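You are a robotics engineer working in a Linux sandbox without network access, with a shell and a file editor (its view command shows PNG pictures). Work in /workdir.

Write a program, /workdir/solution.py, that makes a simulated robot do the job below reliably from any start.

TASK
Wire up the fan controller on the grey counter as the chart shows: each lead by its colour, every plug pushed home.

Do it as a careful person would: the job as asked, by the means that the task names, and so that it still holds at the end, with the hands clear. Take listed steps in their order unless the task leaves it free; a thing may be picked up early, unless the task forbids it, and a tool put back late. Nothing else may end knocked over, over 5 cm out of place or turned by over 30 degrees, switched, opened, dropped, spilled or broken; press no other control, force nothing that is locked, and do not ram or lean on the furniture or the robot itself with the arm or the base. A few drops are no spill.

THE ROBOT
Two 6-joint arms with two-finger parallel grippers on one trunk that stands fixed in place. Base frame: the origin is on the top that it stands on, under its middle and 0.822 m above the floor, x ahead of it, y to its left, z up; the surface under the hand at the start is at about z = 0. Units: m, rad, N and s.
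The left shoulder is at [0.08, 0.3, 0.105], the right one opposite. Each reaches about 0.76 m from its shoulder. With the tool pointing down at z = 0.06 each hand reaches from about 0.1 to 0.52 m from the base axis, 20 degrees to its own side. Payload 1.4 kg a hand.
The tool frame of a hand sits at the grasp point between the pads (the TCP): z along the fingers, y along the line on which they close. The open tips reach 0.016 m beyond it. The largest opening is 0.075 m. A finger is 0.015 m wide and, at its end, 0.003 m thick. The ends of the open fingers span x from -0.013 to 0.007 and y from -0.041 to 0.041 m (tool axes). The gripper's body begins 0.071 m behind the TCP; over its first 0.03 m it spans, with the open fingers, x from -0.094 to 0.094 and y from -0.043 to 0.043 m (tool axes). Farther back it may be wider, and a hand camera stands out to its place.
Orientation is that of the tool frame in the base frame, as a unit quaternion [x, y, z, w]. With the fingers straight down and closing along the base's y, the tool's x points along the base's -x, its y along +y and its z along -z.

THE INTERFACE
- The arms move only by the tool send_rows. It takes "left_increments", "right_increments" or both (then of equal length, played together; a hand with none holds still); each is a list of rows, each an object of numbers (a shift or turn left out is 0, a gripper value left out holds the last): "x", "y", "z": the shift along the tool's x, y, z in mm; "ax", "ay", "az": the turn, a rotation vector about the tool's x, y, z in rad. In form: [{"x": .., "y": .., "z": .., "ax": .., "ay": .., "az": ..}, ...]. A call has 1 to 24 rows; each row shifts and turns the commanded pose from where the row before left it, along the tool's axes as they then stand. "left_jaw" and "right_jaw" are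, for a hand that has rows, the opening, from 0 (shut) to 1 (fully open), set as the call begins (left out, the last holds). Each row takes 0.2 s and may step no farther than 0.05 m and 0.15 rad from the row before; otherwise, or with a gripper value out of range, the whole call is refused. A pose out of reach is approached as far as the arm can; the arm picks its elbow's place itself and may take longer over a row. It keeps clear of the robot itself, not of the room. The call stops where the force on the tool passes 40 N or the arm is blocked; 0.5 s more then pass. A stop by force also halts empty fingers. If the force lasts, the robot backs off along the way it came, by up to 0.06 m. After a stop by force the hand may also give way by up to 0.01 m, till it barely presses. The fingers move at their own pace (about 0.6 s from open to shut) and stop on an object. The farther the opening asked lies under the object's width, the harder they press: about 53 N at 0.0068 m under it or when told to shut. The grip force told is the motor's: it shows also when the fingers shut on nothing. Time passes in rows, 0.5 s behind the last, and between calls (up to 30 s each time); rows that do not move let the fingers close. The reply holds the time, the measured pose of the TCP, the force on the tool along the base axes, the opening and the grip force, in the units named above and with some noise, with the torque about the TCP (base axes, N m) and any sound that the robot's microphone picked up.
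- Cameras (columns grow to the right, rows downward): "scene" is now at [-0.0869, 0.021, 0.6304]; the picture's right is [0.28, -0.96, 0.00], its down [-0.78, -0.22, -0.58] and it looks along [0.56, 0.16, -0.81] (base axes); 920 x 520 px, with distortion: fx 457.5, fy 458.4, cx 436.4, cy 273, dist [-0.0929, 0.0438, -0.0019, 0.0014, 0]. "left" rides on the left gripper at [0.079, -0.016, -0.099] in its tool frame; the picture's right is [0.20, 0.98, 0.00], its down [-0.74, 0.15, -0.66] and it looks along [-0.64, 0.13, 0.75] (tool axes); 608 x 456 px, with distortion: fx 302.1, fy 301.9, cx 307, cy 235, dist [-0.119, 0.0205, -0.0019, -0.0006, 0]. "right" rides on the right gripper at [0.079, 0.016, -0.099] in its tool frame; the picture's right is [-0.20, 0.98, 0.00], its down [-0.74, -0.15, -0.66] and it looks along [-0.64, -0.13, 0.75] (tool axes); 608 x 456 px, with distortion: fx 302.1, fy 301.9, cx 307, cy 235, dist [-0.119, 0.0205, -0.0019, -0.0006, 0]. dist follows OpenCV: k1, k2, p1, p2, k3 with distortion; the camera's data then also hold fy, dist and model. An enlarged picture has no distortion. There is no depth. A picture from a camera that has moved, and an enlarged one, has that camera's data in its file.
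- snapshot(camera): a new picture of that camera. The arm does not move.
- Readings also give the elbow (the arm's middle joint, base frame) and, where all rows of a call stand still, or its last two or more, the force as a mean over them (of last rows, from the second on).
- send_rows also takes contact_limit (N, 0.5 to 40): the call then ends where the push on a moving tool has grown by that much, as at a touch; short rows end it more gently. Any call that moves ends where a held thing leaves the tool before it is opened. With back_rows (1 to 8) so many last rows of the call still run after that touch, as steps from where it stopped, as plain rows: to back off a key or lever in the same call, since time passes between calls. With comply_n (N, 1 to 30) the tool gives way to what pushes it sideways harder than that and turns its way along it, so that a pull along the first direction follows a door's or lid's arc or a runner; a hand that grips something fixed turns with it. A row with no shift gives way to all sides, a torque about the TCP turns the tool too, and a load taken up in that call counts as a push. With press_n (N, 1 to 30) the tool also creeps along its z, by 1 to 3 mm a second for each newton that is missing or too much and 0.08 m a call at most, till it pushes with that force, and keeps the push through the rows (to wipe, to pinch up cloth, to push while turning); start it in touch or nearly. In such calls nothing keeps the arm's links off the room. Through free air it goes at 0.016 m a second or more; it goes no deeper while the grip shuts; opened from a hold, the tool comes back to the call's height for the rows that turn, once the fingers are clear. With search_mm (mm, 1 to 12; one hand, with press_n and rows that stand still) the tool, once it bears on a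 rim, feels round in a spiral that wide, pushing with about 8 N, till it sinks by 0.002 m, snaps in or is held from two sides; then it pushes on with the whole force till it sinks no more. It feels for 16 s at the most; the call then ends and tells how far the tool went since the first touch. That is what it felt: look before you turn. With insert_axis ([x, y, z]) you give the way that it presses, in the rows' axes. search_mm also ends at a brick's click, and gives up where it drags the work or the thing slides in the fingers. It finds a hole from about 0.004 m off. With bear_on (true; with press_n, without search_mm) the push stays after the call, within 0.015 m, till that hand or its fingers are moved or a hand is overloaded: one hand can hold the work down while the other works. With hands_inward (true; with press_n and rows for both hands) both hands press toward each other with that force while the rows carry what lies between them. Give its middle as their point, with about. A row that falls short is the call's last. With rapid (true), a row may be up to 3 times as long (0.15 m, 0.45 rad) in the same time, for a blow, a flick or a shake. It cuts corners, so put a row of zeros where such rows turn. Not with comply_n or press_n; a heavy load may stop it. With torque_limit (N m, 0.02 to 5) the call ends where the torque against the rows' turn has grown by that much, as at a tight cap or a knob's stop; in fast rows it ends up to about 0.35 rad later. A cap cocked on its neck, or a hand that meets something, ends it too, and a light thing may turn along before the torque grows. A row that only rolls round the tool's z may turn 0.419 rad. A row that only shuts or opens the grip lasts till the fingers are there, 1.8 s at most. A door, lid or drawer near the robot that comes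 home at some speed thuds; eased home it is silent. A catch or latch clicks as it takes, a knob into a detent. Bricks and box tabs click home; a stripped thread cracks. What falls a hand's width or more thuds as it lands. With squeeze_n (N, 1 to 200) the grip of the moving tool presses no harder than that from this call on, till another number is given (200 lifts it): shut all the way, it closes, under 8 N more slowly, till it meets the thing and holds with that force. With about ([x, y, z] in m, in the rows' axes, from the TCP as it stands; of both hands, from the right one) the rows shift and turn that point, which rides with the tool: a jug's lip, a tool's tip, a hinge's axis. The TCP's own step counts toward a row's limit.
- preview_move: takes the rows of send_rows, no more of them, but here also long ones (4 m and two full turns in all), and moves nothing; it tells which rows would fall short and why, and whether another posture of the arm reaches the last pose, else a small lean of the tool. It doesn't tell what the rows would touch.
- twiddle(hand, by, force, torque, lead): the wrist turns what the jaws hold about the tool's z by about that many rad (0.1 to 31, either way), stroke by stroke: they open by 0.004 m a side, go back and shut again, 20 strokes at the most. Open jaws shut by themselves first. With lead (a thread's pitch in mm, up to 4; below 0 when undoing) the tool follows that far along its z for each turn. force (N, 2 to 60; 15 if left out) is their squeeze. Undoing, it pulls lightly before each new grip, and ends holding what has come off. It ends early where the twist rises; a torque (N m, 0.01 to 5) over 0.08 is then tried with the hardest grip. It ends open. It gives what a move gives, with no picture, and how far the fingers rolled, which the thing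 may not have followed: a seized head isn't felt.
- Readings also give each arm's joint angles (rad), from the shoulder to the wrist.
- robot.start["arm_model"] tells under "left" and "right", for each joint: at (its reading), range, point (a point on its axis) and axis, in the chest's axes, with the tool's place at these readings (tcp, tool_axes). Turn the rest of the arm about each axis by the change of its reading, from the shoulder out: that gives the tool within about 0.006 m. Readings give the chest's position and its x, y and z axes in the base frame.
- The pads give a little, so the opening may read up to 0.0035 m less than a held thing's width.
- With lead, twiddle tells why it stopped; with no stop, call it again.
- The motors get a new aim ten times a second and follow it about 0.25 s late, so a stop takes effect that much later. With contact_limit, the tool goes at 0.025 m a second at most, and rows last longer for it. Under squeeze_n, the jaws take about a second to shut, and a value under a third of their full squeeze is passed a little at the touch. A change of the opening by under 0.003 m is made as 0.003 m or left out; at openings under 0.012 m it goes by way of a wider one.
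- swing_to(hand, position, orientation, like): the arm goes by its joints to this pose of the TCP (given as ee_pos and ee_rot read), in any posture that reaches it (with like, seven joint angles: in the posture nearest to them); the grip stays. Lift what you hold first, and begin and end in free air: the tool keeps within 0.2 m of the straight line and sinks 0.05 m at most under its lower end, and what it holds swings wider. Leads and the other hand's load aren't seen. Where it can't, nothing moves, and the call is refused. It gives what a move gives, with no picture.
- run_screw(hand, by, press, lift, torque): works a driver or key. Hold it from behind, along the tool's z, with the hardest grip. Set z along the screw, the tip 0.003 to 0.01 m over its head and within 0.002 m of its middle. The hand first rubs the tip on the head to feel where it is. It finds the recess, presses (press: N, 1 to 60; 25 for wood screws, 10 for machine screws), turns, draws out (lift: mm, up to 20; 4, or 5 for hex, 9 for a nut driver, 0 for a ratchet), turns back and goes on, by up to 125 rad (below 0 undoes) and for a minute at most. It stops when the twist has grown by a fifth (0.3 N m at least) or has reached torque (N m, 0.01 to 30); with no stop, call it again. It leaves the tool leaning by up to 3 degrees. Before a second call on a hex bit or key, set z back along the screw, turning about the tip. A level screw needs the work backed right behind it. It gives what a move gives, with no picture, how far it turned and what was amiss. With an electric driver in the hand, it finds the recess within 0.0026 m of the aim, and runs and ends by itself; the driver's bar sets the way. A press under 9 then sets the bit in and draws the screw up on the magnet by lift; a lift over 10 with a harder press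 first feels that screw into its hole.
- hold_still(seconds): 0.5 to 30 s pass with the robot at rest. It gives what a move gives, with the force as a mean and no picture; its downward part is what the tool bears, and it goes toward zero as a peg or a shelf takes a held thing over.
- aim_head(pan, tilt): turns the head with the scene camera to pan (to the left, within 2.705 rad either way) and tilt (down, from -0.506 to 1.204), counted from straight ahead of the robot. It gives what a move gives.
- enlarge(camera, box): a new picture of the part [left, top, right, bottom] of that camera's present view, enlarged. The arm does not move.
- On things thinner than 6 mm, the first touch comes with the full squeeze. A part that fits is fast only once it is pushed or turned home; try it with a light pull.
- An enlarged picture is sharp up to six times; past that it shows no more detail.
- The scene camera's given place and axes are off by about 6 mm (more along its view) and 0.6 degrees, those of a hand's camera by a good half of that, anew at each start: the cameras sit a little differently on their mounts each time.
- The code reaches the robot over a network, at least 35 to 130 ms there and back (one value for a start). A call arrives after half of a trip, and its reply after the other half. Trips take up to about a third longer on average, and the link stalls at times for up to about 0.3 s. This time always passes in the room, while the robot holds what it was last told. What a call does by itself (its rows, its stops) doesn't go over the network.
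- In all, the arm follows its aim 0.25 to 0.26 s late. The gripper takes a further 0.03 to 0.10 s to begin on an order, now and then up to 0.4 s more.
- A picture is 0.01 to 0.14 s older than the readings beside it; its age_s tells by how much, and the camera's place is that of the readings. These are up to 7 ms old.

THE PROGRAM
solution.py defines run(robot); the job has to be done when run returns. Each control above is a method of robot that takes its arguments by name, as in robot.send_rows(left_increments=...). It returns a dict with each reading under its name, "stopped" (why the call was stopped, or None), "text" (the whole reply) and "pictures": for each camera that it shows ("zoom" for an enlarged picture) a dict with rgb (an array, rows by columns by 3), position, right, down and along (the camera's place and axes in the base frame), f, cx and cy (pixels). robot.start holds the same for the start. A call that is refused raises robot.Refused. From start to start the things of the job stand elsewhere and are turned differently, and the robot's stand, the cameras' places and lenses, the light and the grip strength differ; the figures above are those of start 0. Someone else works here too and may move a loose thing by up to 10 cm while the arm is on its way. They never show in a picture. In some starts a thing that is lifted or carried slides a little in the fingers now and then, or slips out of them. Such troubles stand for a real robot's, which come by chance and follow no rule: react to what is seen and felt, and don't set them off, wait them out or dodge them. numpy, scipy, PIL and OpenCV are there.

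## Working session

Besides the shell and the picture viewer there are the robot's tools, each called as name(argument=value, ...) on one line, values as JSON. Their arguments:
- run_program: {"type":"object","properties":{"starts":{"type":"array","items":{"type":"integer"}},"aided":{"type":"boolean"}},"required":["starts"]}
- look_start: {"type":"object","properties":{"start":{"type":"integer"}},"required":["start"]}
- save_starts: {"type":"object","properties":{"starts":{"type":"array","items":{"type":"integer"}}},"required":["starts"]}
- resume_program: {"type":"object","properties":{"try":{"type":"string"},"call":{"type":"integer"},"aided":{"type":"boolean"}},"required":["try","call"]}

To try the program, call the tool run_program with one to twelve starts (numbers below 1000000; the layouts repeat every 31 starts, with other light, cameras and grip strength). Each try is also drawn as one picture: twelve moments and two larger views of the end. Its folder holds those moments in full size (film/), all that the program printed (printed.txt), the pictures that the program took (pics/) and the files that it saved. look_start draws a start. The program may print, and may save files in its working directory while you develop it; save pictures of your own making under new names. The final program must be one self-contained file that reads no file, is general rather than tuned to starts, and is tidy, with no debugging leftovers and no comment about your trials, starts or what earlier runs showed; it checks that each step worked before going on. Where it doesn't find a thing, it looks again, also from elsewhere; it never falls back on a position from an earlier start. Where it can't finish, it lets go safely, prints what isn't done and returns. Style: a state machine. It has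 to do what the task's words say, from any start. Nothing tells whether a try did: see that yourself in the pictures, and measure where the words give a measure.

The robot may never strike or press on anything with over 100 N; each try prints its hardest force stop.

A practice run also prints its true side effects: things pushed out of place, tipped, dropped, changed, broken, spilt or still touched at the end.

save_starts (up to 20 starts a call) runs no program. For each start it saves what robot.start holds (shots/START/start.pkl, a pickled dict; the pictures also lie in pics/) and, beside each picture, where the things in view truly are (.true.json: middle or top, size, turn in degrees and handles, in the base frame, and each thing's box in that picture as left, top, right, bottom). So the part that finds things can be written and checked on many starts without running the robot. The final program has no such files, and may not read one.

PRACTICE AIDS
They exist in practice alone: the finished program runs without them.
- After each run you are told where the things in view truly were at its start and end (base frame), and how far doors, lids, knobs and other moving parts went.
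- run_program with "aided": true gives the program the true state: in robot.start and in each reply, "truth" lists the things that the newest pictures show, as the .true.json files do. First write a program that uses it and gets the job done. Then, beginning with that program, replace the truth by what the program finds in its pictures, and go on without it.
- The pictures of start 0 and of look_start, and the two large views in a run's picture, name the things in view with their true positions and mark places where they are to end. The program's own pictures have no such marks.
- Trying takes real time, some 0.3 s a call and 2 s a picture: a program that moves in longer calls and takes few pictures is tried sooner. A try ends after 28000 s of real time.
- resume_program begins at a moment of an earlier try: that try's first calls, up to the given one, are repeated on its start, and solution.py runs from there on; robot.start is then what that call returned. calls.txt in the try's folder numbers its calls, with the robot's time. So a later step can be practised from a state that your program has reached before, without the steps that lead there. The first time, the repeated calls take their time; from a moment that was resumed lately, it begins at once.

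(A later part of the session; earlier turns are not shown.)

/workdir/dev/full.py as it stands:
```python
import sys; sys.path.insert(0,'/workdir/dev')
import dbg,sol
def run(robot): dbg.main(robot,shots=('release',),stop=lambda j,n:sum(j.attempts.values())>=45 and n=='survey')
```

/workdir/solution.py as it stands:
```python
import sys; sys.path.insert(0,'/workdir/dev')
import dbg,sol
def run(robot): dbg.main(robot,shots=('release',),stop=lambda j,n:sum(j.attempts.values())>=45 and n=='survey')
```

```bash
cd /workdir && for s in 129 137 139 141 127 130 132 146; do echo "== $s"; sh dev/sum.sh 066_start$s | cut -c1-130; done
```

```text
== 129

20 whi con.ALA R (411,-74) c0.24 t0 ->(250,-175)@180
52 whi con.ALA R (455,-63) c0.75 t29 ->(125,-100)@165
54 whi con.ALA R (455,-63) c1.92 t29 ->(125,-100)@165 [stop68] !fingers do not get down round pl
79 whi con.ALA R (455,-63) c1.58 t29 ->(125,-100)@165
81 whi con.ALA R (455,-63) c2.64 t29 ->(125,-100)@165 [stop86] !fingers do not get down round pl
107 whi con.ALA R (455,-63) c2.23 t29 ->(125,-100)@165
109 whi con.ALA R (455,-63) c3.30 t29 ->(125,-100)@165 [stop119] !fingers do not get down round pl
135 red con.POW L (208,159) c0.97 t0 F ->(150,25)@-90
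167 red con.POW R (288,148) c1.89 t2 r14 19/-5/88 22/-8/57 24/-7/36 c OK
265 red bat.POW R (162,33) c1.06 t2 20/-2/89 !plug is not properly in fingers
327 red bat.POW R (351,-50) c0.73 t2 22/-1/90 23/-2/59 23/-3/37 c OK
427 blu con.FAN L (298,322) c1.28 t0 ->(200,125)@135
459 blu con.FAN L (212,118) c0.63 t13 16/-6/69 !plug cannot be stood up in finge
494 blu con.FAN L (312,323) c1.18 t13 !fingers do not get down round pl
526 blu con.FAN L (315,324) c1.24 t2 22/-3/69 22/-5/58 21/2/47 20/3/39 c OK
652 blu blo.FAN L (167,106) c0.92 t23 20/-3/75 22/-5/38 c OK
727 whi con.ALA R (449,-62) c1.56 t29 ->(175,75)@135
729 whi con.ALA R (449,-62) c1.71 t0 ->(200,100)@135
762 whi con.ALA L (213,92) c0.67 t13 19/-3/71 19/-2/47 20/-5/24 c OK
861 whi buz.ALA R (406,-72) c1.63 t29 F ->(175,100)@165
863 whi buz.ALA R (406,-72) c1.67 t-29 F ->(175,0)@135 !fingers do not get down round pl
897 whi buz.ALA R (406,-73) c1.87 t-29 ->(175,-50)@-149
902 whi buz.ALA L (408,-17) c1.78 t14 F ->(200,125)@-165 !hand cannot get to lead
915 whi buz.ALA R (405,-72) c1.93 t-29 ->(175,-50)@-149 !fingers missed plug
934 whi buz.ALA L (402,-78) c2.10 t-29 F ->(150,-50)@-149
938 whi buz.ALA L (402,-78) c2.00 t-29 F ->(150,-50)@-165 !plug is not where it was
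950 whi buz.ALA R (402,-78) c2.68 t-14 ->(200,125)@165
953 whi buz.ALA R (402,-78) c2.66 t-14 ->(200,125)@165
985 whi buz.ALA L (208,128) c0.99 t2 20/-1/84 20/-4/52 20/-4/31 c OK
1088 gre con.MEA L (218,-56) c0.87 t2 21/-1/87 21/-4/58 24/-6/28 c OK
1184 gre hub.MEA L (288,-34) c1.60 t0 F ->(200,0)@-135
1217 gre hub.MEA L (202,-10) c1.13 t13 20/-2/79 22/-2/48 23/-5/24 c OK
1322 yel con.PIT L (378,348) c0.98 t14 ->(225,325)@-149
1352 yel con.PIT L (421,331) c0.52 t32 20/-3/60 22/-6/26 c OK
1428 yel hub.PIT L (229,291) c0.93 t2 19/-1/88 20/-5/50 21/-5/27 c OK
1531 ora bat.LIG R (272,47) c1.08 t0 ->(225,-150)@-75
1563 ora bat.LIG L (287,13) c1.63 t29 ->(100,-150)@-149
1595 ora bat.LIG R (99,-136) c0.94 t32 21/-3/66 !plug has left fingers
1639 ora bat.LIG R (502,-177) c2.17 t-29 F ->(225,-75)@150 !plug is not where it was
1648 ora bat.LIG R (500,-176) c2.84 t-29 F ->(225,-75)@150 !plug is not where it was
1658 ora bat.LIG R (501,-176) c3.54 t-29 F ->(225,-75)@150 !plug is not where it was
1667 ora bat.LIG R (444,-124) c1.89 t-14 ->(396,2)@5 TUG !fingers missed cable
1684 ora bat.LIG R (473,-185) c2.59 t-14 ->(375,-200)@180 [stop1687] !fingers do not get down round pl
1718 ora bat.LIG R (468,-182) c2.46 t-29 r14 ->(375,-200)@180
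1749 ora bat.LIG R (378,-201) c0.72 t2 20/-2/88 22/-4/55 23/-5/33 c OK
1848 ora gri.LIG R (488,-170) c1.96 t-14 r14 F ->(425,-175)@-90
1882 ora gri.LIG R (431,-175) c0.67 t2 22/-2/89 22/-3/58 24/-4/43 24/-5/43 24/-4/38 c OK
== 137

20 whi con.ALA R (401,-79) c0.32 t-14 F ->(150,-100)@119
53 whi con.ALA R (438,-87) c0.38 t-14 F ->(150,-100)@119
87 red con.POW L (215,29) c1.09 t14 ->(100,-150)@-149
121 red con.POW L (99,-1) c0.68 t32 22/-6/54 25/-6/18 c w OK
210 red bat.POW R (122,-148) c0.93 t32
212 red bat.POW R (122,-152) c0.97 t23 18/-2/66 19/-4/41 c OK
291 blu con.FAN L (269,353) c0.77 t23 24/-5/62 27/-5/10 c OK
364 blu blo.FAN L (236,358) c0.95 t23 20/-6/59 21/-5/38 c OK
441 whi con.ALA R (132,-100) c1.43 t-29 F ->(175,-25)@119 !plug is not where it was
452 whi con.ALA R (134,-101) c1.67 t29 ->(175,-25)@119 !fingers do not get down round pl
480 whi con.ALA L (173,-75) c0.88 t2 !arm was stopped on its way
490 whi con.ALA R (173,-75) c1.46 t0 F ->(175,25)@90
517 whi con.ALA L (161,27) c0.73 t13 22/-2/77 23/-4/42 24/-8/21 c OK
616 whi buz.ALA L (169,12) c0.92 t32 20/-4/55 23/-6/20 c OK
697 gre con.MEA L (235,-92) c1.38 t-14 ->(250,25)@90
729 gre con.MEA L (255,27) c0.93 t14 ->(200,125)@90
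761 gre con.MEA L (317,-22) c0.64 t32 22/-5/54 25/-7/20 c OK
838 gre hub.MEA R (228,139) c1.41 t-29 ->(175,175)@180
869 gre hub.MEA L (174,187) c0.99 t13 24/-2/63 26/-4/20 c OK
951 yel con.PIT L (366,374) c0.96 t0 ->(225,350)@-135
980 yel con.PIT L (407,353) c0.51 t32 22/-5/54 24/-6/23 c OK
1054 yel hub.PIT L (216,340) c0.82 t23 24/-4/58 27/-5/20 c w OK
1159 ora bat.LIG R (319,-73) c0.95 t-29 F ->(200,-100)@135
1193 ora bat.LIG R (390,-112) c1.30 t-29 F ->(325,-150)@119
1224 ora bat.LIG R (343,-143) c0.59 t32 23/-4/54 24/-7/32 c w 19/-5/67 22/-6/38 c OK
1371 ora gri.LIG R (274,-142) c0.75 t23 18/-3/70 19/-5/40 c w OK
== 139

20 whi con.ALA R (394,-48) c0.35 t0 F ->(225,-50)@135
23 whi con.ALA R (442,-28) c0.35 t14 ->(225,-225)@-165
55 whi con.ALA R (386,-48) c0.34 t0 F ->(225,-50)@135
92 red con.POW L (204,133) c1.12 t0 F ->(150,-25)@-90
123 red con.POW R (142,4) c0.80 t2 22/1/74 21/3/44 21/1/26 c OK
227 red bat.POW L (226,45) c0.96 t2 19/-2/88 20/-6/58 22/-7/35 c OK
326 blu con.FAN L (243,399) c0.78 t23 21/-5/65 24/-5/34 c OK
395 blu blo.FAN L (230,398) c1.00 t13 20/-4/69 21/-4/36 c OK
469 whi con.ALA R (224,-231) c1.76 t0 ->(150,-125)@-165
472 whi con.ALA L (224,-231) c1.55 t32 r14 22/-6/52 27/-10/23 c OK
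545 whi buz.ALA L (285,10) c1.28 t2 21/0/88 21/-2/56 22/-4/20 c w OK
678 gre con.MEA L (107,95) c0.75 t23 21/-5/64 !plug has left fingers
724 gre con.MEA L (307,350) c0.60 t13 23/-2/69 24/-3/46 !plug has left fingers
796 gre con.MEA L (387,341) c0.67 t2
798 gre con.MEA L (387,341) c1.13 t-29 ->(325,450)@135
827 gre con.MEA L (323,437) c0.67 t23 20/-0/52 19/-1/25 c OK
899 gre hub.MEA L (166,217) c1.62 t13 r-14 23/-6/75 25/-8/53 28/-7/26 c OK
1008 yel con.PIT L (372,404) c0.99 t0 ->(225,425)@-149
1039 yel con.PIT L (407,375) c0.65 t13 21/-2/75 22/-5/45 24/-6/22 c c OK
1168 yel hub.PIT L (218,386) c0.81 t23 21/-6/64 24/-9/32 c OK
1243 ora bat.LIG L (344,369) c1.50 t-29 F ->(200,-50)@-90
1246 ora bat.LIG L (344,369) c1.51 t14 F ->(200,-50)@-135 !plug is not where it was
1255 search
1282 ora bat.LIG L (320,344) c1.92 t14 F ->(175,-25)@-120 TUG
1313 ora bat.LIG L (276,172) c1.24 t29 ->(200,-50)@-120
1347 ora bat.LIG R (206,-40) c0.87 t13 23/-5/70 25/-3/23 c OK
1424 ora gri.LIG R (393,-51) c0.69 t13 21/-4/76 23/-5/38 23/-4/23 c OK
== 141

20 whi con.ALA R (393,-54) c0.29 t-14 F ->(150,-100)@150
53 whi con.ALA R (376,-34) c0.98 t0 F ->(225,-275)@-45
89 red con.POW L (189,128) c0.99 t0 F ->(175,-50)@-105
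121 red con.POW R (151,98) c0.60 t32 22/-6/55 23/-5/34 c OK
192 red bat.POW R (192,-42) c0.90 t13 19/-2/74 20/-4/40 c OK
268 blu con.FAN L (246,322) c0.92 t32 21/-6/56 22/-5/25 c OK
342 blu blo.FAN L (221,290) c0.96 t13
345 blu blo.FAN L (221,290) c1.41 t13 20/-0/62 20/1/42 c OK
420 whi con.ALA R (141,-109) c1.33 t-14 F ->(175,-75)@105
455 whi con.ALA L (176,-67) c0.86 t2 24/0/95 22/-0/76 23/-3/47 24/-5/22 c OK
581 whi buz.ALA R (258,-27) c1.50 t-29 ->(175,100)@165
612 whi buz.ALA L (179,100) c0.94 t23
615 whi buz.ALA L (179,100) c0.97 t13 22/-1/77 23/-6/50 24/-4/26 c OK
727 gre con.MEA L (266,-85) c1.38 t-14 ->(175,0)@119
758 gre con.MEA L (173,-4) c0.85 t2 21/-1/87 21/-2/67 22/-4/40 24/-6/23 c w OK
898 gre hub.MEA L (241,6) c1.24 t2 18/2/88 19/-0/42 19/-2/22 c OK
1005 yel con.PIT L (377,368) c0.98 t14 ->(225,350)@-135
1037 yel con.PIT L (420,359) c0.54 t32 21/-3/57 23/-6/24 c OK
1110 yel hub.PIT L (228,344) c0.80 t23 20/-4/63 22/-6/28 c w OK
1203 ora bat.LIG R (162,-8) c1.04 t14 ->(200,-175)@-135
1236 ora bat.LIG R (200,-170) c0.84 t23 21/-3/64 23/-4/26 c OK
1309 ora gri.LIG R (259,47) c1.60 t29 F ->(250,-100)@165
1312 ora gri.LIG R (259,47) c1.16 t-25 21/4/84 20/3/58 19/1/25 c w w OK
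== 127

20 whi con.ALA R (415,-58) c0.22 t0 F ->(250,-100)@135
51 whi con.ALA R (457,-71) c0.25 t-14 F ->(250,-100)@150
86 red con.POW R (226,-28) c1.00 t0 ->(200,-175)@-75
119 red con.POW R (284,-4) c0.44 t32 19/-6/56 20/-5/38 c OK
195 red bat.POW R (208,-121) c0.91 t13 22/-3/71 24/-5/39 c OK
269 blu con.FAN L (267,296) c0.66 t32 22/-6/57 26/-6/26 c w OK
350 blu blo.FAN L (246,308) c0.97 t13 22/-3/61 22/-1/39 c OK
424 whi con.ALA L (266,-90) c1.25 t-14 ->(300,-25)@119
458 whi con.ALA R (302,-28) c1.18 t14 ->(225,50)@119
492 whi con.ALA L (226,46) c0.67 t13 19/-4/76 21/-5/45 22/-6/28 c w OK
604 whi buz.ALA L (294,-51) c1.06 t2 21/-2/89 22/-2/48 25/-6/30 c w OK
719 gre con.MEA L (240,-23) c0.83 t2 20/-0/89 20/-5/53 22/-7/24 c OK
818 gre hub.MEA L (202,63) c1.09 t13 21/-0/64 21/-2/33 c w OK
913 yel con.PIT L (363,390) c0.96 t0 ->(225,350)@-135
945 yel con.PIT L (407,371) c0.54 t32 21/-6/56 24/-7/24 c w OK
1029 yel hub.PIT L (227,342) c0.83 t23 21/-6/65 24/-6/31 c w OK
1119 ora bat.LIG R (320,-129) c1.10 t0 F ->(200,-125)@135
1150 ora bat.LIG R (364,-133) c1.36 t-14 F ->(325,-125)@135
1183 ora bat.LIG R (329,-114) c0.63 t32 22/-4/53 23/-4/35 c OK
1260 ora gri.LIG R (292,-165) c0.80 t13 20/-4/77 22/-4/36 c OK
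== 130

20 whi con.ALA R (394,-7) c0.18 t-14 F ->(250,-25)@135
53 whi con.ALA R (439,-2) c0.33 t-14 F ->(250,-150)@135
91 red con.POW L (234,65) c0.98 t0 F ->(200,-100)@-90
120 red con.POW R (294,60) c0.51 t32 21/-5/56 22/-5/35 c OK
194 red bat.POW L (188,-81) c0.84 t32 22/-5/55 24/-6/39 c OK
267 blu con.FAN L (226,418) c0.71 t32 19/-5/58 22/-6/18 c OK
337 blu blo.FAN L (219,400) c0.98 t13 20/-0/62 19/-1/43 19/-0/42 c OK
439 whi con.ALA L (299,-114) c1.42 t-14 ->(275,-25)@105 !plug is not where it was
450 whi con.ALA R (300,-114) c1.57 t0 F ->(275,-25)@105
455 whi con.ALA L (252,-150) c1.52 t-14 ->(200,-50)@135
487 whi con.ALA L (285,-71) c0.93 t2 18/1/94 18/-2/58 18/-3/35 c w OK
602 whi buz.ALA L (238,-19) c1.01 t32 22/-6/56 24/-6/25 c OK
682 gre con.MEA L (195,63) c0.75 t23 19/-6/67 21/-5/40 21/-6/29 c OK
784 gre hub.MEA L (187,172) c1.10 t13 21/0/71 21/-2/33 c OK
871 yel con.PIT L (324,481) c0.97 t0 ->(200,425)@-105
903 yel con.PIT L (367,483) c0.55 t32 22/-5/56 25/-6/24 c OK
974 yel hub.PIT L (209,422) c0.84 t23 18/-5/68 21/-5/30 c OK
1055 ora bat.LIG R (305,-27) c1.03 t29 ->(200,-125)@165
1086 ora bat.LIG R (305,-27) c1.04 t32 20/-5/58 21/-5/44 21/-5/44 21/-5/43 21/-4/40 c OK
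1238 ora gri.LIG R (398,-120) c1.09 t0 ->(325,-175)@-165
1269 ora gri.LIG R (329,-172) c0.70 t13 21/-2/79 23/-5/40 c OK
== 132

20 whi con.ALA R (424,-72) c0.25 t0 ->(250,-200)@180
52 whi con.ALA R (463,-54) c0.36 t-14 F ->(150,-125)@165
89 red con.POW L (222,-2) c0.97 t0 F ->(125,-100)@-105
121 red con.POW R (268,6) c0.55 t13 21/-3/73 23/-5/40 c OK
196 red bat.POW L (120,-12) c1.47 t29 ->(150,-25)@-135
228 red bat.POW R (154,-25) c0.98 t13 24/-2/69 25/-2/38 c OK
306 blu con.FAN L (271,370) c0.80 t23 19/-4/65 22/-6/37 23/-8/25 c OK
402 blu blo.FAN L (260,348) c0.99 t13 20/-2/63 20/-1/42 20/0/40 c OK
500 whi con.ALA L (204,-218) c0.89 t32 20/-4/56 23/-6/19 c w OK
588 whi buz.ALA R (204,-9) c1.60 t0 ->(100,125)@180
621 whi buz.ALA L (103,122) c1.56 t32 24/-3/56 26/-4/29 c c OK
740 gre con.MEA L (230,59) c1.00 t0 ->(225,250)@90
773 gre con.MEA L (225,247) c0.52 t32 21/-4/55 23/-6/24 c OK
845 gre hub.MEA L (138,145) c0.98 t32 20/-3/57 22/-6/30 c OK
922 yel con.PIT L (412,316) c1.06 t14 ->(225,300)@-149
955 yel con.PIT L (455,290) c0.68 t32 21/-4/56 25/-7/23 c OK
1027 yel hub.PIT L (230,278) c0.95 t2 20/-3/88 22/-6/56 24/-7/35 c OK
1130 ora bat.LIG R (338,-51) c1.05 t29 ->(225,-200)@165
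1161 ora bat.LIG R (306,-85) c0.65 t32 21/-5/56 22/-6/40 c OK
1240 ora gri.LIG R (306,-187) c0.76 t13 22/-2/72 24/-5/39 c w OK
== 146

20 whi con.ALA R (400,-12) c0.18 t0 F ->(250,-25)@135
53 whi con.ALA R (444,-5) c0.33 t-14 F ->(250,-150)@135
91 red con.POW R (199,243) c1.10 t-29 ->(200,-50)@-90
96 red con.POW L (194,262) c1.23 t29 F ->(225,-50)@-149
128 red con.POW L (189,-20) c0.98 t0 ->(175,125)@150
157 red con.POW L (180,131) c1.08 t0 ->(225,325)@119
197 red con.POW L (226,325) c1.13 t14 ->(100,150)@135 !fingers do not get down round pl
228 red con.POW L (218,301) c1.07 t14 ->(100,150)@165
260 red con.POW L (193,283) c0.64 t32 19/-6/61 !plug has left fingers
308 red con.POW R (248,79) c0.53 t32 19/-9/54 !plug cannot be stood up in finge
345 red con.POW L (290,83) c0.42 t32 19/-7/63 20/-6/31 c OK
420 red bat.POW R (190,131) c0.84 t32 21/-6/62 22/-6/46 22/-7/43 22/-6/40 c OK
556 blu con.FAN L (218,396) c0.70 t32 21/-6/55 24/-8/25 c OK
626 blu blo.FAN L (264,372) c1.07 t2 18/-2/88 19/-6/62 21/-7/30 c OK
723 whi con.ALA L (271,-94) c1.34 t-14 ->(250,-50)@90
756 whi con.ALA L (254,-52) c0.90 t2 21/-0/91 20/-3/68 22/-5/38 24/-7/24 c OK
884 whi buz.ALA R (289,25) c1.41 t-29 ->(225,25)@-135
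917 whi buz.ALA L (227,13) c1.07 t13 23/-3/75 24/-4/45 26/-4/22 c w OK
1051 gre con.MEA L (187,65) c0.74 t23 19/-5/67 21/-6/39 23/-7/24 c OK
1155 gre hub.MEA L (198,172) c0.99 t23 21/-5/66 24/-5/27 c w OK
1262 yel con.PIT L (389,471) c0.99 t0 ->(225,475)@-149
1293 yel con.PIT L (432,456) c0.69 t13 20/-3/75 22/-6/45 25/-8/23 c OK
1393 yel hub.PIT L (193,431) c0.81 t32 20/-7/58 22/-6/30 c w OK
1491 ora bat.LIG R (297,3) c1.04 t-14 F ->(200,-75)@150
1525 ora bat.LIG R (340,10) c1.29 t-29 F ->(200,50)@150
1558 ora bat.LIG R (201,53) c0.81 t32 21/-6/55 22/-5/38 c OK
1636 ora gri.LIG R (331,-75) c1.18 t0 ->(300,-125)@-165
1669 ora gri.LIG R (300,-119) c0.75 t13 21/-3/72 23/-4/28 c OK
```

```bash
cd /workdir && cp -r dev/parts dev/parts_067 && cp dev/full.py solution.py && python -c "
import sys; sys.path.insert(0,'dev'); import sol, dbg; print('ok')"
```

```text
ok
```

run_program(starts=[160,166,170,180,178,181,182,157,169,173,165,167])

```text
start 160: the program ran to its end; ended at 2461 s after 1791 calls; force stops 0; side effects: none; picture: runs/067_start160/film.png
truly, at the start (base frame, m): yellow lead middle [0.479, 0.461, 0.002]; yellow plug middle [0.384, 0.367, 0.006], turned 144.0 degrees; yellow plug middle [0.42, 0.341, 0.006], turned -36.0 degrees; green lead middle [0.178, -0.184, 0.002]; green plug middle [0.222, -0.058, 0.006], turned 150.0 degrees; green plug middle [0.261, -0.079, 0.006], turned -31.0 degrees; white lead middle [0.453, -0.2, 0.002]; white plug middle [0.412, -0.076, 0.006], turned -166.0 degrees; white plug middle [0.454, -0.065, 0.006], turned 15.0 degrees; blue lead middle [0.233, 0.431, 0.002]; blue plug middle [0.262, 0.303, 0.006], turned -158.0 degrees; blue plug middle [0.302, 0.32, 0.006], turned -158.0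 degrees; red lead middle [0.193, 0.287, 0.002]; red plug middle [0.211, 0.157, 0.006], turned -163.0 degrees; red plug middle [0.253, 0.17, 0.006], turned 162.0 degrees; orange lead middle [0.294, -0.098, 0.004]
truly, at the end (base frame, m): yellow lead middle [0.457, 0.292, 0.07]; yellow plug middle [0.52, 0.378, 0.052], turned 122.0 degrees; yellow plug middle [0.337, 0.23, 0.052], turned -174.0 degrees; green lead middle [0.412, 0.253, 0.077]; green plug middle [0.337, 0.18, 0.052], turned -5.0 degrees; green plug middle [0.519, 0.322, 0.052], turned 154.0 degrees; white lead middle [0.424, 0.103, 0.088]; white plug middle [0.52, 0.2, 0.052], turned 7.0 degrees; white plug middle [0.337, 0.13, 0.052], turned -52.0 degrees; blue lead middle [0.468, 0.077, 0.068]; blue plug middle [0.52, 0.07, 0.054], turned 117.0 degrees; blue plug middle [0.337, 0.08, 0.054], turned 141.0 degrees; red lead middle [0.458, 0.032, 0.074]; red plug middle [0.52, -0.062, 0.054], turned 140.0 degrees; red plug middle [0.337, 0.03, 0.054], turned -154.0 degrees; orange lead middle [0.488, -0.169, 0.052]
white lead, controller ALARM: the fingers do not get down round the plug
white lead, controller ALARM: the fingers do not get down round the plug
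white lead, controller ALARM: the fingers do not get down round the plug
blue lead, blower FAN: the fingers do not get down round the plug
white lead, buzzer ALARM: the hand cannot get to the lead
white lead, buzzer ALARM: the hand cannot get to the lead
white lead, buzzer ALARM: the hand cannot get to the lead
green lead, controller MEAT: the hand cannot get to the lead
All twelve plugs are home.
calls 1791 time 2460.4

start 166: the program ran to its end; ended at 2344 s after 1704 calls; force stops 0; side effects: none; picture: runs/067_start166/film.png
truly, at the start (base frame, m): yellow lead middle [0.388, 0.48, 0.002]; yellow plug middle [0.359, 0.35, 0.006], turned 177.0 degrees; yellow plug middle [0.403, 0.347, 0.006], turned -3.0 degrees; green lead middle [0.265, -0.211, 0.003]; green plug middle [0.218, -0.085, 0.006], turned 7.0 degrees; green plug middle [0.262, -0.08, 0.006], turned -53.0 degrees; white lead middle [0.423, -0.24, 0.002]; white plug middle [0.395, -0.109, 0.006], turned -178.0 degrees; white plug middle [0.439, -0.108, 0.006], turned 2.0 degrees; blue lead middle [0.19, 0.327, 0.002]; blue plug middle [0.117, 0.218, 0.006], turned 155.0 degrees; blue plug middle [0.157, 0.2, 0.006], turned 155.0 degrees; red lead middle [0.246, 0.198, 0.002]; red plug middle [0.177, 0.086, 0.006], turned 158.0 degrees; red plug middle [0.218, 0.07, 0.006], turned 123.0 degrees; orange lead middle [0.3, -0.207, 0.003]
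truly, at the end (base frame, m): yellow lead middle [0.477, 0.306, 0.09]; yellow plug middle [0.519, 0.378, 0.052], turned 151.0 degrees; yellow plug middle [0.337, 0.23, 0.052], turned -129.0 degrees; green lead middle [0.444, 0.237, 0.07]; green plug middle [0.52, 0.322, 0.052], turned 67.0 degrees; green plug middle [0.337, 0.18, 0.052], turned 40.0 degrees; white lead middle [0.457, 0.138, 0.053]; white plug middle [0.337, 0.13, 0.052], turned -55.0 degrees; white plug middle [0.52, 0.2, 0.052], turned -127.0 degrees; blue lead middle [0.464, 0.038, 0.076]; blue plug middle [0.52, 0.07, 0.054], turned 118.0 degrees; blue plug middle [0.337, 0.08, 0.054], turned -171.0 degrees; red lead middle [0.451, 0.02, 0.061]; red plug middle [0.52, -0.062, 0.054], turned 139.0 degrees; red plug middle [0.337, 0.03, 0.054], turned -109.0 degrees; orange lead middle [0.501, -0.172, 0.056]
All twelve plugs are home.
calls 1704 time 2343.2

start 170: the program ran to its end; ended at 3151 s after 2267 calls; force stops 1, the hardest at 53 N; side effects: none; picture: runs/067_start170/film.png
truly, at the start (base frame, m): yellow lead middle [0.475, 0.492, 0.002]; yellow plug middle [0.378, 0.401, 0.006], turned 143.0 degrees; yellow plug middle [0.413, 0.374, 0.006], turned -38.0 degrees; green lead middle [0.165, -0.038, 0.003]; green plug middle [0.112, 0.094, 0.006], turned 14.0 degrees; green plug middle [0.156, 0.085, 0.006], turned 18.0 degrees; white lead middle [0.438, -0.175, 0.002]; white plug middle [0.398, -0.048, 0.006], turned -172.0 degrees; white plug middle [0.441, -0.042, 0.006], turned 8.0 degrees; blue lead middle [0.305, 0.516, 0.002]; red lead middle [0.244, 0.259, 0.002]; red plug middle [0.211, 0.132, 0.006], turned 175.0 degrees; red plug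 middle [0.255, 0.128, 0.006], turned 140.0 degrees; orange lead middle [0.21, -0.124, 0.004]; orange plug middle [0.249, 0.0, 0.006], turned 154.0 degrees; orange plug middle [0.288, -0.018, 0.006], turned 154.0 degrees
truly, at the end (base frame, m): yellow lead middle [0.466, 0.322, 0.068]; yellow plug middle [0.519, 0.428, 0.052], turned 119.0 degrees; yellow plug middle [0.337, 0.28, 0.052], turned 156.0 degrees; green lead middle [0.461, 0.272, 0.064]; green plug middle [0.52, 0.372, 0.053], turned -56.0 degrees; green plug middle [0.337, 0.23, 0.052], turned 26.0 degrees; white lead middle [0.41, 0.233, 0.062]; white plug middle [0.52, 0.25, 0.052], turned -50.0 degrees; white plug middle [0.337, 0.18, 0.056], turned -1.0 degrees; blue lead middle [0.449, 0.174, 0.06]; blue plug middle [0.519, 0.12, 0.054], turned 128.0 degrees; blue plug middle [0.337, 0.131, 0.055], turned 131.0 degrees; red lead middle [0.48, 0.077, 0.068]; red plug middle [0.52, -0.012, 0.054], turned -30.0 degrees; red plug middle [0.338, 0.081, 0.055], turned -153.0 degrees; orange lead middle [0.501, 0.022, 0.07]
white lead, buzzer ALARM: the plug is not where it was
white lead, buzzer ALARM: the plug has left the fingers
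orange lead, grill LIGHT: the place is out of reach
The plug in grill LIGHT has come out.
The plug in battery LIGHT has come out.
orange lead, battery LIGHT: the plug is not where it was
orange lead, battery LIGHT: the plug is not where it was
orange lead, battery LIGHT: the plug is not where it was
orange lead, battery LIGHT: the arm was stopped on its way
orange lead, battery LIGHT: the fingers do not get down round the plug
orange lead, battery LIGHT: the fingers do not get down round the plug
orange lead, battery LIGHT: the plug is not where it was
orange lead, battery LIGHT: the fingers do not get down round the plug
orange lead, battery LIGHT: the fingers missed the plug
orange lead, battery LIGHT: the fingers do not get down round the plug
orange lead, battery LIGHT: the fingers do not get down round the plug
Not done: no plug is home in battery LIGHT
calls 2267 time 3150.6

start 180: the program ran to its end; ended at 2696 s after 2051 calls; force stops 0; side effects: none; picture: runs/067_start180/film.png
truly, at the start (base frame, m): yellow lead middle [0.421, 0.586, 0.002]; yellow plug middle [0.344, 0.478, 0.006], turned 154.0 degrees; yellow plug middle [0.383, 0.458, 0.006], turned -26.0 degrees; green lead middle [0.25, -0.087, 0.005]; green plug middle [0.182, 0.026, 0.006], turned 30.0 degrees; green plug middle [0.206, 0.034, 0.006], turned 21.0 degrees; white lead middle [0.405, -0.147, 0.002]; white plug middle [0.392, -0.015, 0.006], turned 176.0 degrees; white plug middle [0.436, -0.018, 0.006], turned -4.0 degrees; blue lead middle [0.098, 0.481, 0.002]; red lead middle [0.263, 0.328, 0.002]; red plug middle [0.197, 0.215, 0.006], turned 160.0 degrees; red plug middle [0.238, 0.2, 0.006], turned 124.0 degrees; orange lead middle [0.229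, 0.003, 0.007]; orange plug middle [0.155, 0.114, 0.006], turned 34.0 degrees; orange plug middle [0.213, 0.123, 0.006], turned 4.0 degrees
truly, at the end (base frame, m): yellow lead middle [0.442, 0.43, 0.056]; yellow plug middle [0.337, 0.33, 0.052], turned -148.0 degrees; yellow plug middle [0.52, 0.478, 0.052], turned -22.0 degrees; green lead middle [0.406, 0.337, 0.075]; green plug middle [0.519, 0.422, 0.052], turned 31.0 degrees; green plug middle [0.337, 0.28, 0.052], turned 19.0 degrees; white lead middle [0.422, 0.293, 0.065]; white plug middle [0.337, 0.231, 0.052], turned -39.0 degrees; white plug middle [0.52, 0.3, 0.052], turned -166.0 degrees; blue lead middle [0.444, 0.107, 0.076]; blue plug middle [0.52, 0.17, 0.054], turned 121.0 degrees; blue plug middle [0.337, 0.18, 0.054], turned 165.0 degrees; red lead middle [0.413, 0.048, 0.051]; red plug middle [0.519, 0.038, 0.054], turned -165.0 degrees; red plug middle [0.337, 0.13, 0.054], turned 128.0 degrees; orange lead middle [0.5, -0.082, 0.054]
blue lead, blower FAN: the fingers do not get down round the plug
orange lead, battery LIGHT: the plug is not where it was
orange lead, grill LIGHT: the plug is not where it was
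yellow lead, hub PIT: the plug cannot be stood up in the fingers
yellow lead, hub PIT: the plug cannot be stood up in the fingers
All twelve plugs are home.
calls 2051 time 2696.2

start 178: the program ran to its end; ended at 3373 s after 2314 calls; force stops 0; side effects: none; picture: runs/067_start178/film.png
truly, at the start (base frame, m): yellow lead middle [0.349, 0.552, 0.002]; yellow plug middle [0.339, 0.419, 0.006], turned -175.0 degrees; yellow plug middle [0.383, 0.423, 0.006], turned 5.0 degrees; green lead middle [0.197, -0.203, 0.003]; green plug middle [0.166, -0.073, 0.006], turned 6.0 degrees; green plug middle [0.207, -0.072, 0.006], turned 5.0 degrees; white lead middle [0.403, -0.182, 0.002]; white plug middle [0.369, -0.053, 0.006], turned -175.0 degrees; white plug middle [0.413, -0.049, 0.006], turned 5.0 degrees; blue lead middle [0.132, 0.482, 0.002]; red lead middle [0.187, 0.217, 0.002]; red plug middle [0.148, 0.092, 0.006], turned 173.0 degrees; red plug middle [0.192, 0.086, 0.006], turned 137.0 degrees; orange lead middle [0.244, -0.215, 0.003]; orange plug middle [0.257, -0.087, 0.006], turned 166.0 degrees; orange plug middle [0.293, -0.093, 0.006], turned 166.0 degrees
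truly, at the end (base frame, m): yellow lead middle [0.412, 0.342, 0.062]; yellow plug middle [0.47, 0.428, 0.052], turned 167.0 degrees; yellow plug middle [0.287, 0.28, 0.052], turned 156.0 degrees; green lead middle [0.28, 0.337, 0.039]; white lead middle [0.399, 0.233, 0.058]; white plug middle [0.287, 0.18, 0.052], turned -46.0 degrees; blue lead middle [0.421, 0.144, 0.049]; blue plug middle [0.47, 0.119, 0.055], turned 127.0 degrees; blue plug middle [0.287, 0.131, 0.055], turned 138.0 degrees; red lead middle [0.334, 0.201, 0.041]; red plug middle [0.36, 0.007, 0.009], turned 96.0 degrees; orange lead middle [0.441, -0.12, 0.064]; orange plug middle [0.469, -0.19, 0.054], turned -9.0 degrees; wiring chart middle [0.642, 0.069, 0.165], turned -88.0 degrees
blue lead, blower FAN: the fingers do not get down round the plug
blue lead, blower FAN: the fingers do not get down round the plug
white lead, buzzer ALARM: the fingers do not get down round the plug
The plug in controller POWER has come out.
The plug in battery POWER has come out.
The plug in controller POWER has come out.
The plug in battery POWER has come out.
red lead, controller POWER: the fingers do not get down round the plug
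red lead, controller POWER: the hand cannot get to the lead
green lead, hub MEAT: the plug sits badly in the fingers
The plug in controller POWER has come out.
The plug in battery POWER has come out.
green lead, hub MEAT: the plug is not where it was
green lead, hub MEAT: the plug is not where it was
green lead, hub MEAT: the plug is not where it was
green lead, hub MEAT: the fingers missed the cable
green lead, hub MEAT: the plug is not where it was
green lead, hub MEAT: the plug is not where it was
green lead, hub MEAT: the plug is not where it was
green lead, hub MEAT: the plug is not where it was
green lead, hub MEAT: the plug is not where it was
dev stop
calls 2314 time 3372.9

start 181: the program ran to its end; ended at 2184 s after 1619 calls; force stops 0; side effects: none; picture: runs/067_start181/film.png
truly, at the start (base frame, m): yellow lead middle [0.365, 0.467, 0.002]; yellow plug middle [0.335, 0.337, 0.006], turned 177.0 degrees; yellow plug middle [0.379, 0.334, 0.006], turned -4.0 degrees; green lead middle [0.168, -0.209, 0.004]; green plug middle [0.108, -0.083, 0.006], turned 14.0 degrees; green plug middle [0.155, -0.083, 0.006], turned 18.0 degrees; white lead middle [0.329, -0.179, 0.002]; white plug middle [0.36, -0.049, 0.006], turned 157.0 degrees; white plug middle [0.401, -0.067, 0.006], turned -23.0 degrees; blue lead middle [0.18, 0.438, 0.002]; blue plug middle [0.177, 0.307, 0.006], turned 176.0 degrees; blue plug middle [0.221, 0.313, 0.006], turned 12.0 degrees; red lead middle [0.174, 0.214, 0.002]; red plug middle [0.093, 0.111, 0.006], turned 158.0 degrees; red plug middle [0.134, 0.094, 0.006], turned 157.0 degrees; orange lead middle [0.214, -0.197, 0.002]
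truly, at the end (base frame, m): yellow lead middle [0.407, 0.327, 0.047]; yellow plug middle [0.47, 0.378, 0.052], turned 161.0 degrees; yellow plug middle [0.287, 0.23, 0.053], turned 145.0 degrees; green lead middle [0.386, 0.259, 0.05]; green plug middle [0.469, 0.322, 0.052], turned -153.0 degrees; green plug middle [0.287, 0.18, 0.052], turned -46.0 degrees; white lead middle [0.371, 0.174, 0.058]; white plug middle [0.287, 0.13, 0.052], turned -11.0 degrees; white plug middle [0.47, 0.2, 0.052], turned -35.0 degrees; blue lead middle [0.394, 0.007, 0.069]; blue plug middle [0.47, 0.07, 0.054], turned 130.0 degrees; blue plug middle [0.287, 0.08, 0.054], turned 147.0 degrees; red lead middle [0.393, -0.031, 0.062]; red plug middle [0.286, 0.03, 0.055], turned -148.0 degrees; red plug middle [0.47, -0.062, 0.054], turned 138.0 degrees; orange lead middle [0.449, -0.188, 0.059]
white lead, buzzer ALARM: the fingers do not get down round the plug
yellow lead, hub PIT: the fingers do not get down round the plug
yellow lead, hub PIT: the fingers do not get down round the plug
yellow lead, hub PIT: the fingers missed the cable
yellow lead, hub PIT: the fingers missed the plug
All twelve plugs are home.
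calls 1619 time 2183.2

start 182: the program ran to its end; ended at 2582 s after 1788 calls; force stops 0; side effects: none; picture: runs/067_start182/film.png
truly, at the start (base frame, m): yellow lead middle [0.43, 0.498, 0.002]; yellow plug middle [0.35, 0.392, 0.006], turned 153.0 degrees; yellow plug middle [0.389, 0.371, 0.006], turned -28.0 degrees; green lead middle [0.206, -0.221, 0.003]; green plug middle [0.173, -0.092, 0.006], turned -176.0 degrees; green plug middle [0.216, -0.089, 0.006], turned -36.0 degrees; white lead middle [0.434, -0.223, 0.002]; white plug middle [0.405, -0.093, 0.006], turned -177.0 degrees; white plug middle [0.448, -0.091, 0.006], turned 3.0 degrees; blue lead middle [0.249, 0.445, 0.002]; blue plug middle [0.262, 0.315, 0.006], turned 15.0 degrees; blue plug middle [0.304, 0.326, 0.006], turned -165.0 degrees; red lead middle [0.237, 0.264, 0.002]; red plug middle [0.208, 0.149, 0.006], turned 156.0 degrees; red plug middle [0.248, 0.131, 0.006], turned 155.0 degrees; orange lead middle [0.242, -0.173, 0.004]
truly, at the end (base frame, m): yellow lead middle [0.477, 0.301, 0.088]; yellow plug middle [0.519, 0.378, 0.052], turned 153.0 degrees; yellow plug middle [0.337, 0.23, 0.052], turned -169.0 degrees; green lead middle [0.436, 0.279, 0.058]; green plug middle [0.52, 0.322, 0.052], turned 23.0 degrees; green plug middle [0.337, 0.18, 0.052], turned 167.0 degrees; white lead middle [0.392, 0.145, 0.071]; white plug middle [0.337, 0.13, 0.052], turned -57.0 degrees; white plug middle [0.52, 0.2, 0.052], turned 143.0 degrees; blue lead middle [0.468, 0.095, 0.063]; blue plug middle [0.52, 0.07, 0.054], turned -123.0 degrees; blue plug middle [0.337, 0.08, 0.054], turned 138.0 degrees; red lead middle [0.463, 0.036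, 0.087]; red plug middle [0.519, -0.062, 0.054], turned -173.0 degrees; red plug middle [0.337, 0.03, 0.054], turned -108.0 degrees; orange lead middle [0.503, -0.172, 0.054]
blue lead, blower FAN: the plug does not go in
orange lead, battery LIGHT: the hand cannot get to the lead
green lead, controller MEAT: the plug is not where it was
All twelve plugs are home.
calls 1788 time 2581.5

start 157: the program ran to its end; ended at 2625 s after 1804 calls; force stops 0; side effects: none; picture: runs/067_start157/film.png
truly, at the start (base frame, m): yellow lead middle [0.354, 0.481, 0.002]; yellow plug middle [0.385, 0.352, 0.006], turned -157.0 degrees; yellow plug middle [0.425, 0.369, 0.006], turned 23.0 degrees; green lead middle [0.23, -0.13, 0.002]; green plug middle [0.227, 0.003, 0.006], turned 172.0 degrees; green plug middle [0.27, -0.003, 0.006], turned -8.0 degrees; white lead middle [0.375, -0.201, 0.004]; white plug middle [0.401, -0.07, 0.006], turned -37.0 degrees; white plug middle [0.441, -0.085, 0.006], turned -17.0 degrees; blue lead middle [0.204, 0.493, 0.002]; blue plug middle [0.236, 0.366, 0.006], turned -176.0 degrees; red lead middle [0.229, 0.216, 0.002]; red plug middle [0.178, 0.095, 0.006], turned 166.0 degrees; red plug middle [0.22, 0.085, 0.006], turned 131.0 degrees; orange lead middle [0.384, -0.181, 0.004]; orange plug middle [0.301, -0.082, 0.006], turned 24.0 degrees
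truly, at the end (base frame, m): yellow lead middle [0.455, 0.348, 0.065]; yellow plug middle [0.52, 0.428, 0.052], turned 158.0 degrees; yellow plug middle [0.337, 0.28, 0.052], turned -165.0 degrees; green lead middle [0.405, 0.277, 0.075]; green plug middle [0.52, 0.372, 0.052], turned -15.0 degrees; green plug middle [0.337, 0.23, 0.052], turned -40.0 degrees; white lead middle [0.436, 0.22, 0.069]; white plug middle [0.52, 0.25, 0.052], turned -121.0 degrees; white plug middle [0.337, 0.18, 0.052], turned 139.0 degrees; blue lead middle [0.463, 0.138, 0.057]; blue plug middle [0.52, 0.12, 0.054], turned 124.0 degrees; blue plug middle [0.337, 0.13, 0.054], turned 168.0 degrees; red lead middle [0.462, 0.069, 0.068]; red plug middle [0.52, -0.012, 0.054], turned 9.0 degrees; red plug middle [0.337, 0.08, 0.054], turned -150.0 degrees; orange lead middle [0.524, -0.116, 0.06]
white lead, controller ALARM: the plug has left the fingers
white lead, controller ALARM: the plug cannot be stood up in the fingers
white lead, controller ALARM: the plug is not where it was
white lead, buzzer ALARM: the fingers do not get down round the plug
white lead, buzzer ALARM: the fingers do not get down round the plug
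white lead, buzzer ALARM: the fingers do not get down round the plug
white lead, buzzer ALARM: the plug is not properly in the fingers
orange lead, grill LIGHT: the plug is not where it was
orange lead, grill LIGHT: the plug is not where it was
orange lead, grill LIGHT: the plug is not where it was
orange lead, grill LIGHT: the hand cannot get to the lead
orange lead, grill LIGHT: the plug is not where it was
All twelve plugs are home.
calls 1804 time 2623.9

start 169: the program ran to its end; ended at 2491 s after 1866 calls; force stops 0; side effects: none; picture: runs/067_start169/film.png
truly, at the start (base frame, m): yellow lead middle [0.432, 0.469, 0.002]; yellow plug middle [0.339, 0.374, 0.006], turned 145.0 degrees; yellow plug middle [0.375, 0.349, 0.006], turned -35.0 degrees; green lead middle [0.15, -0.142, 0.002]; green plug middle [0.101, -0.018, 0.006], turned -168.0 degrees; green plug middle [0.144, -0.009, 0.006], turned 12.0 degrees; white lead middle [0.397, -0.188, 0.005]; white plug middle [0.405, -0.057, 0.006], turned 168.0 degrees; white plug middle [0.445, -0.063, 0.006], turned 165.0 degrees; blue lead middle [0.218, 0.476, 0.002]; blue plug middle [0.237, 0.346, 0.006], turned -162.0 degrees; blue plug middle [0.279, 0.36, 0.006], turned -162.0 degrees; red lead middle [0.271, 0.235, 0.002]; red plug middle [0.192, 0.134, 0.006], turned 146.0 degrees; red plug middle [0.228, 0.109, 0.006], turned 144.0 degrees; orange lead middle [0.379, -0.202, 0.003]
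truly, at the end (base frame, m): yellow lead middle [0.452, 0.295, 0.06]; yellow plug middle [0.52, 0.378, 0.052], turned 156.0 degrees; yellow plug middle [0.337, 0.23, 0.052], turned -172.0 degrees; green lead middle [0.423, 0.241, 0.062]; green plug middle [0.52, 0.322, 0.052], turned 176.0 degrees; green plug middle [0.337, 0.18, 0.052], turned -4.0 degrees; white lead middle [0.404, 0.109, 0.086]; white plug middle [0.519, 0.2, 0.052], turned 143.0 degrees; white plug middle [0.337, 0.13, 0.052], turned 124.0 degrees; blue lead middle [0.468, 0.071, 0.061]; blue plug middle [0.52, 0.07, 0.054], turned 117.0 degrees; blue plug middle [0.338, 0.08, 0.055], turned 158.0 degrees; red lead middle [0.463, 0.03, 0.077]; red plug middle [0.519, -0.062, 0.054], turned 139.0 degrees; red plug middle [0.338, 0.029, 0.055], turned -111.0 degrees; orange lead middle [0.507, -0.185, 0.053]
white lead, controller ALARM: the hand cannot get to the lead
white lead, controller ALARM: the hand cannot get to the lead
white lead, controller ALARM: the hand cannot get to the lead
The plug in blower FAN has come out.
blue lead, blower FAN: the plug has left the fingers
orange lead, battery LIGHT: the plug has left the fingers
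All twelve plugs are home.
calls 1866 time 2490.9

start 173: the program ran to its end; ended at 2826 s after 2075 calls; force stops 1, the hardest at 40 N; side effects: none; picture: runs/067_start173/film.png
truly, at the start (base frame, m): yellow lead middle [0.411, 0.47, 0.002]; yellow plug middle [0.364, 0.345, 0.006], turned 169.0 degrees; yellow plug middle [0.407, 0.336, 0.006], turned -11.0 degrees; green lead middle [0.143, -0.227, 0.002]; green plug middle [0.122, -0.095, 0.006], turned 180.0 degrees; green plug middle [0.166, -0.095, 0.006], turned -1.0 degrees; white lead middle [0.407, -0.205, 0.002]; white plug middle [0.36, -0.091, 0.006], turned -150.0 degrees; white plug middle [0.398, -0.069, 0.006], turned 30.0 degrees; blue lead middle [0.254, 0.467, 0.002]; blue plug middle [0.218, 0.341, 0.006], turned 17.0 degrees; blue plug middle [0.261, 0.336, 0.006], turned 173.0 degrees; red lead middle [0.195, 0.25, 0.002]; red plug middle [0.176, 0.149, 0.006], turned 146.0 degrees; red plug middle [0.213, 0.126, 0.006], turned -32.0 degrees; orange lead middle [0.245, -0.117, 0.002]
truly, at the end (base frame, m): yellow lead middle [0.405, 0.314, 0.063]; yellow plug middle [0.47, 0.378, 0.052], turned 156.0 degrees; yellow plug middle [0.287, 0.23, 0.052], turned -143.0 degrees; green lead middle [0.351, 0.268, 0.051]; green plug middle [0.47, 0.322, 0.052], turned -66.0 degrees; green plug middle [0.287, 0.18, 0.052], turned -31.0 degrees; white lead middle [0.408, 0.134, 0.06]; white plug middle [0.287, 0.13, 0.052], turned -15.0 degrees; white plug middle [0.47, 0.2, 0.052], turned 9.0 degrees; blue lead middle [0.378, 0.001, 0.072]; blue plug middle [0.47, 0.07, 0.054], turned 127.0 degrees; blue plug middle [0.287, 0.08, 0.055], turned -66.0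 degrees; red lead middle [0.386, -0.005, 0.073]; red plug middle [0.287, 0.03, 0.054], turned -74.0 degrees; red plug middle [0.47, -0.062, 0.054], turned -130.0 degrees; orange lead middle [0.461, -0.15, 0.055]
white lead, controller ALARM: the plug is not where it was
white lead, controller ALARM: the plug is not where it was
red lead, controller POWER: the plug has left the fingers
blue lead, controller FAN: the fingers do not get down round the plug
blue lead, controller FAN: the fingers do not get down round the plug
white lead, controller ALARM: the fingers do not get down round the plug
green lead, hub MEAT: the plug has left the fingers
All twelve plugs are home.
calls 2075 time 2826.0

start 165: the program ran to its end; ended at 1910 s after 1427 calls; force stops 0; side effects: none; picture: runs/067_start165/film.png
truly, at the start (base frame, m): yellow lead middle [0.403, 0.587, 0.002]; yellow plug middle [0.375, 0.457, 0.006], turned 178.0 degrees; yellow plug middle [0.419, 0.455, 0.006], turned -3.0 degrees; green lead middle [0.131, 0.005, 0.002]; green plug middle [0.105, 0.136, 0.006], turned -178.0 degrees; green plug middle [0.149, 0.137, 0.006], turned 2.0 degrees; white lead middle [0.391, -0.131, 0.003]; white plug middle [0.399, -0.003, 0.006], turned 168.0 degrees; white plug middle [0.442, -0.003, 0.006], turned 167.0 degrees; blue lead middle [0.21, 0.478, 0.002]; red lead middle [0.259, 0.198, 0.002]; red plug middle [0.211, 0.076, 0.006], turned 168.0 degrees; red plug middle [0.254, 0.067, 0.006], turned 133.0 degrees; orange lead middle [0.331, -0.121, 0.003]; orange plug middle [0.306, 0.009, 0.006], turned 1.0 degrees; orange plug middle [0.35, 0.007, 0.006], turned -1.0 degrees
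truly, at the end (base frame, m): yellow lead middle [0.473, 0.378, 0.079]; yellow plug middle [0.52, 0.478, 0.052], turned 109.0 degrees; yellow plug middle [0.337, 0.33, 0.052], turned -164.0 degrees; green lead middle [0.426, 0.335, 0.066]; green plug middle [0.52, 0.422, 0.052], turned 158.0 degrees; green plug middle [0.337, 0.28, 0.052], turned 28.0 degrees; white lead middle [0.466, 0.269, 0.097]; white plug middle [0.52, 0.3, 0.052], turned -69.0 degrees; white plug middle [0.337, 0.23, 0.052], turned 13.0 degrees; blue lead middle [0.434, 0.102, 0.07]; blue plug middle [0.52, 0.17, 0.054], turned 116.0 degrees; blue plug middle [0.337, 0.18, 0.054], turned 156.0 degrees; red lead middle [0.429, 0.08, 0.057]; red plug middle [0.519, 0.038, 0.054], turned -42.0 degrees; red plug middle [0.336, 0.129, 0.055], turned -103.0 degrees; orange lead middle [0.518, -0.047, 0.057]
white lead, buzzer ALARM: the arm was stopped on its way
white lead, buzzer ALARM: the fingers missed the cable
white lead, buzzer ALARM: the plug is not where it was
All twelve plugs are home.
calls 1427 time 1910.0

start 167: the program ran to its end; ended at 2336 s after 1528 calls; force stops 1, the hardest at 40 N; side effects: none; picture: runs/067_start167/film.png
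truly, at the start (base frame, m): yellow lead middle [0.346, 0.596, 0.004]; yellow plug middle [0.379, 0.469, 0.006], turned 23.0 degrees; yellow plug middle [0.402, 0.476, 0.006], turned 17.0 degrees; green lead middle [0.107, -0.015, 0.002]; green plug middle [0.115, 0.118, 0.006], turned 167.0 degrees; green plug middle [0.158, 0.108, 0.006], turned -13.0 degrees; white lead middle [0.391, -0.147, 0.002]; white plug middle [0.403, -0.015, 0.006], turned 165.0 degrees; white plug middle [0.446, -0.026, 0.006], turned -15.0 degrees; blue lead middle [0.29, 0.609, 0.003]; blue plug middle [0.227, 0.495, 0.006], turned 161.0 degrees; red lead middle [0.263, 0.307, 0.002]; red plug middle [0.199, 0.197, 0.006], turned 151.0 degrees; red plug middle [0.237, 0.176, 0.006], turned 150.0 degrees; orange lead middle [0.274, -0.076, 0.002]; orange plug middle [0.27, 0.055, 0.006], turned 172.0 degrees
truly, at the end (base frame, m): yellow lead middle [0.55, 0.256, 0.061]; yellow plug middle [0.566, 0.369, 0.014], turned -123.0 degrees; yellow plug middle [0.549, 0.369, 0.017], turned -154.0 degrees; green lead middle [0.399, 0.335, 0.07]; green plug middle [0.519, 0.422, 0.053], turned -48.0 degrees; green plug middle [0.337, 0.28, 0.052], turned -15.0 degrees; white lead middle [0.411, 0.282, 0.069]; white plug middle [0.337, 0.23, 0.052], turned -41.0 degrees; white plug middle [0.52, 0.3, 0.052], turned 156.0 degrees; blue lead middle [0.444, 0.112, 0.059]; blue plug middle [0.52, 0.17, 0.054], turned 174.0 degrees; blue plug middle [0.337, 0.18, 0.054], turned 133.0 degrees; red lead middle [0.468, 0.073, 0.06]; red plug middle [0.52, 0.038, 0.054], turned 93.0 degrees; red plug middle [0.337, 0.13, 0.054], turned 124.0 degrees; orange lead middle [0.505, -0.111, 0.059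]
white lead, buzzer ALARM: the plug is not properly in the fingers
white lead, buzzer ALARM: the plug is not where it was
white lead, buzzer ALARM: the plug is not properly in the fingers
yellow lead, controller PIT: the plug is not where it was
yellow lead, controller PIT: the plug is not where it was
yellow lead, controller PIT: the plug is not where it was
yellow lead, controller PIT: the plug is not where it was
yellow lead, controller PIT: the plug is not where it was
yellow lead, controller PIT: the plug is not where it was
yellow lead, controller PIT: the arm was stopped on its way
yellow lead, controller PIT: the plug is not where it was
yellow lead, controller PIT: the plug is not where it was
yellow lead, controller PIT: the fingers missed the plug
yellow lead, controller PIT: the hand cannot get to the lead
yellow lead, controller PIT: the plug is not where it was
yellow lead, controller PIT: the plug is not where it was
yellow lead, controller PIT: the hand cannot get to the lead
yellow lead, controller PIT: the plug is not where it was
yellow lead, controller PIT: the hand cannot get to the lead
yellow lead, controller PIT: the hand cannot get to the lead
yellow lead, controller PIT: the plug is not where it was
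yellow lead, controller PIT: the fingers do not get down round the plug
Not done: no plug is home in controller PIT, hub PIT
calls 1528 time 2335.9
```

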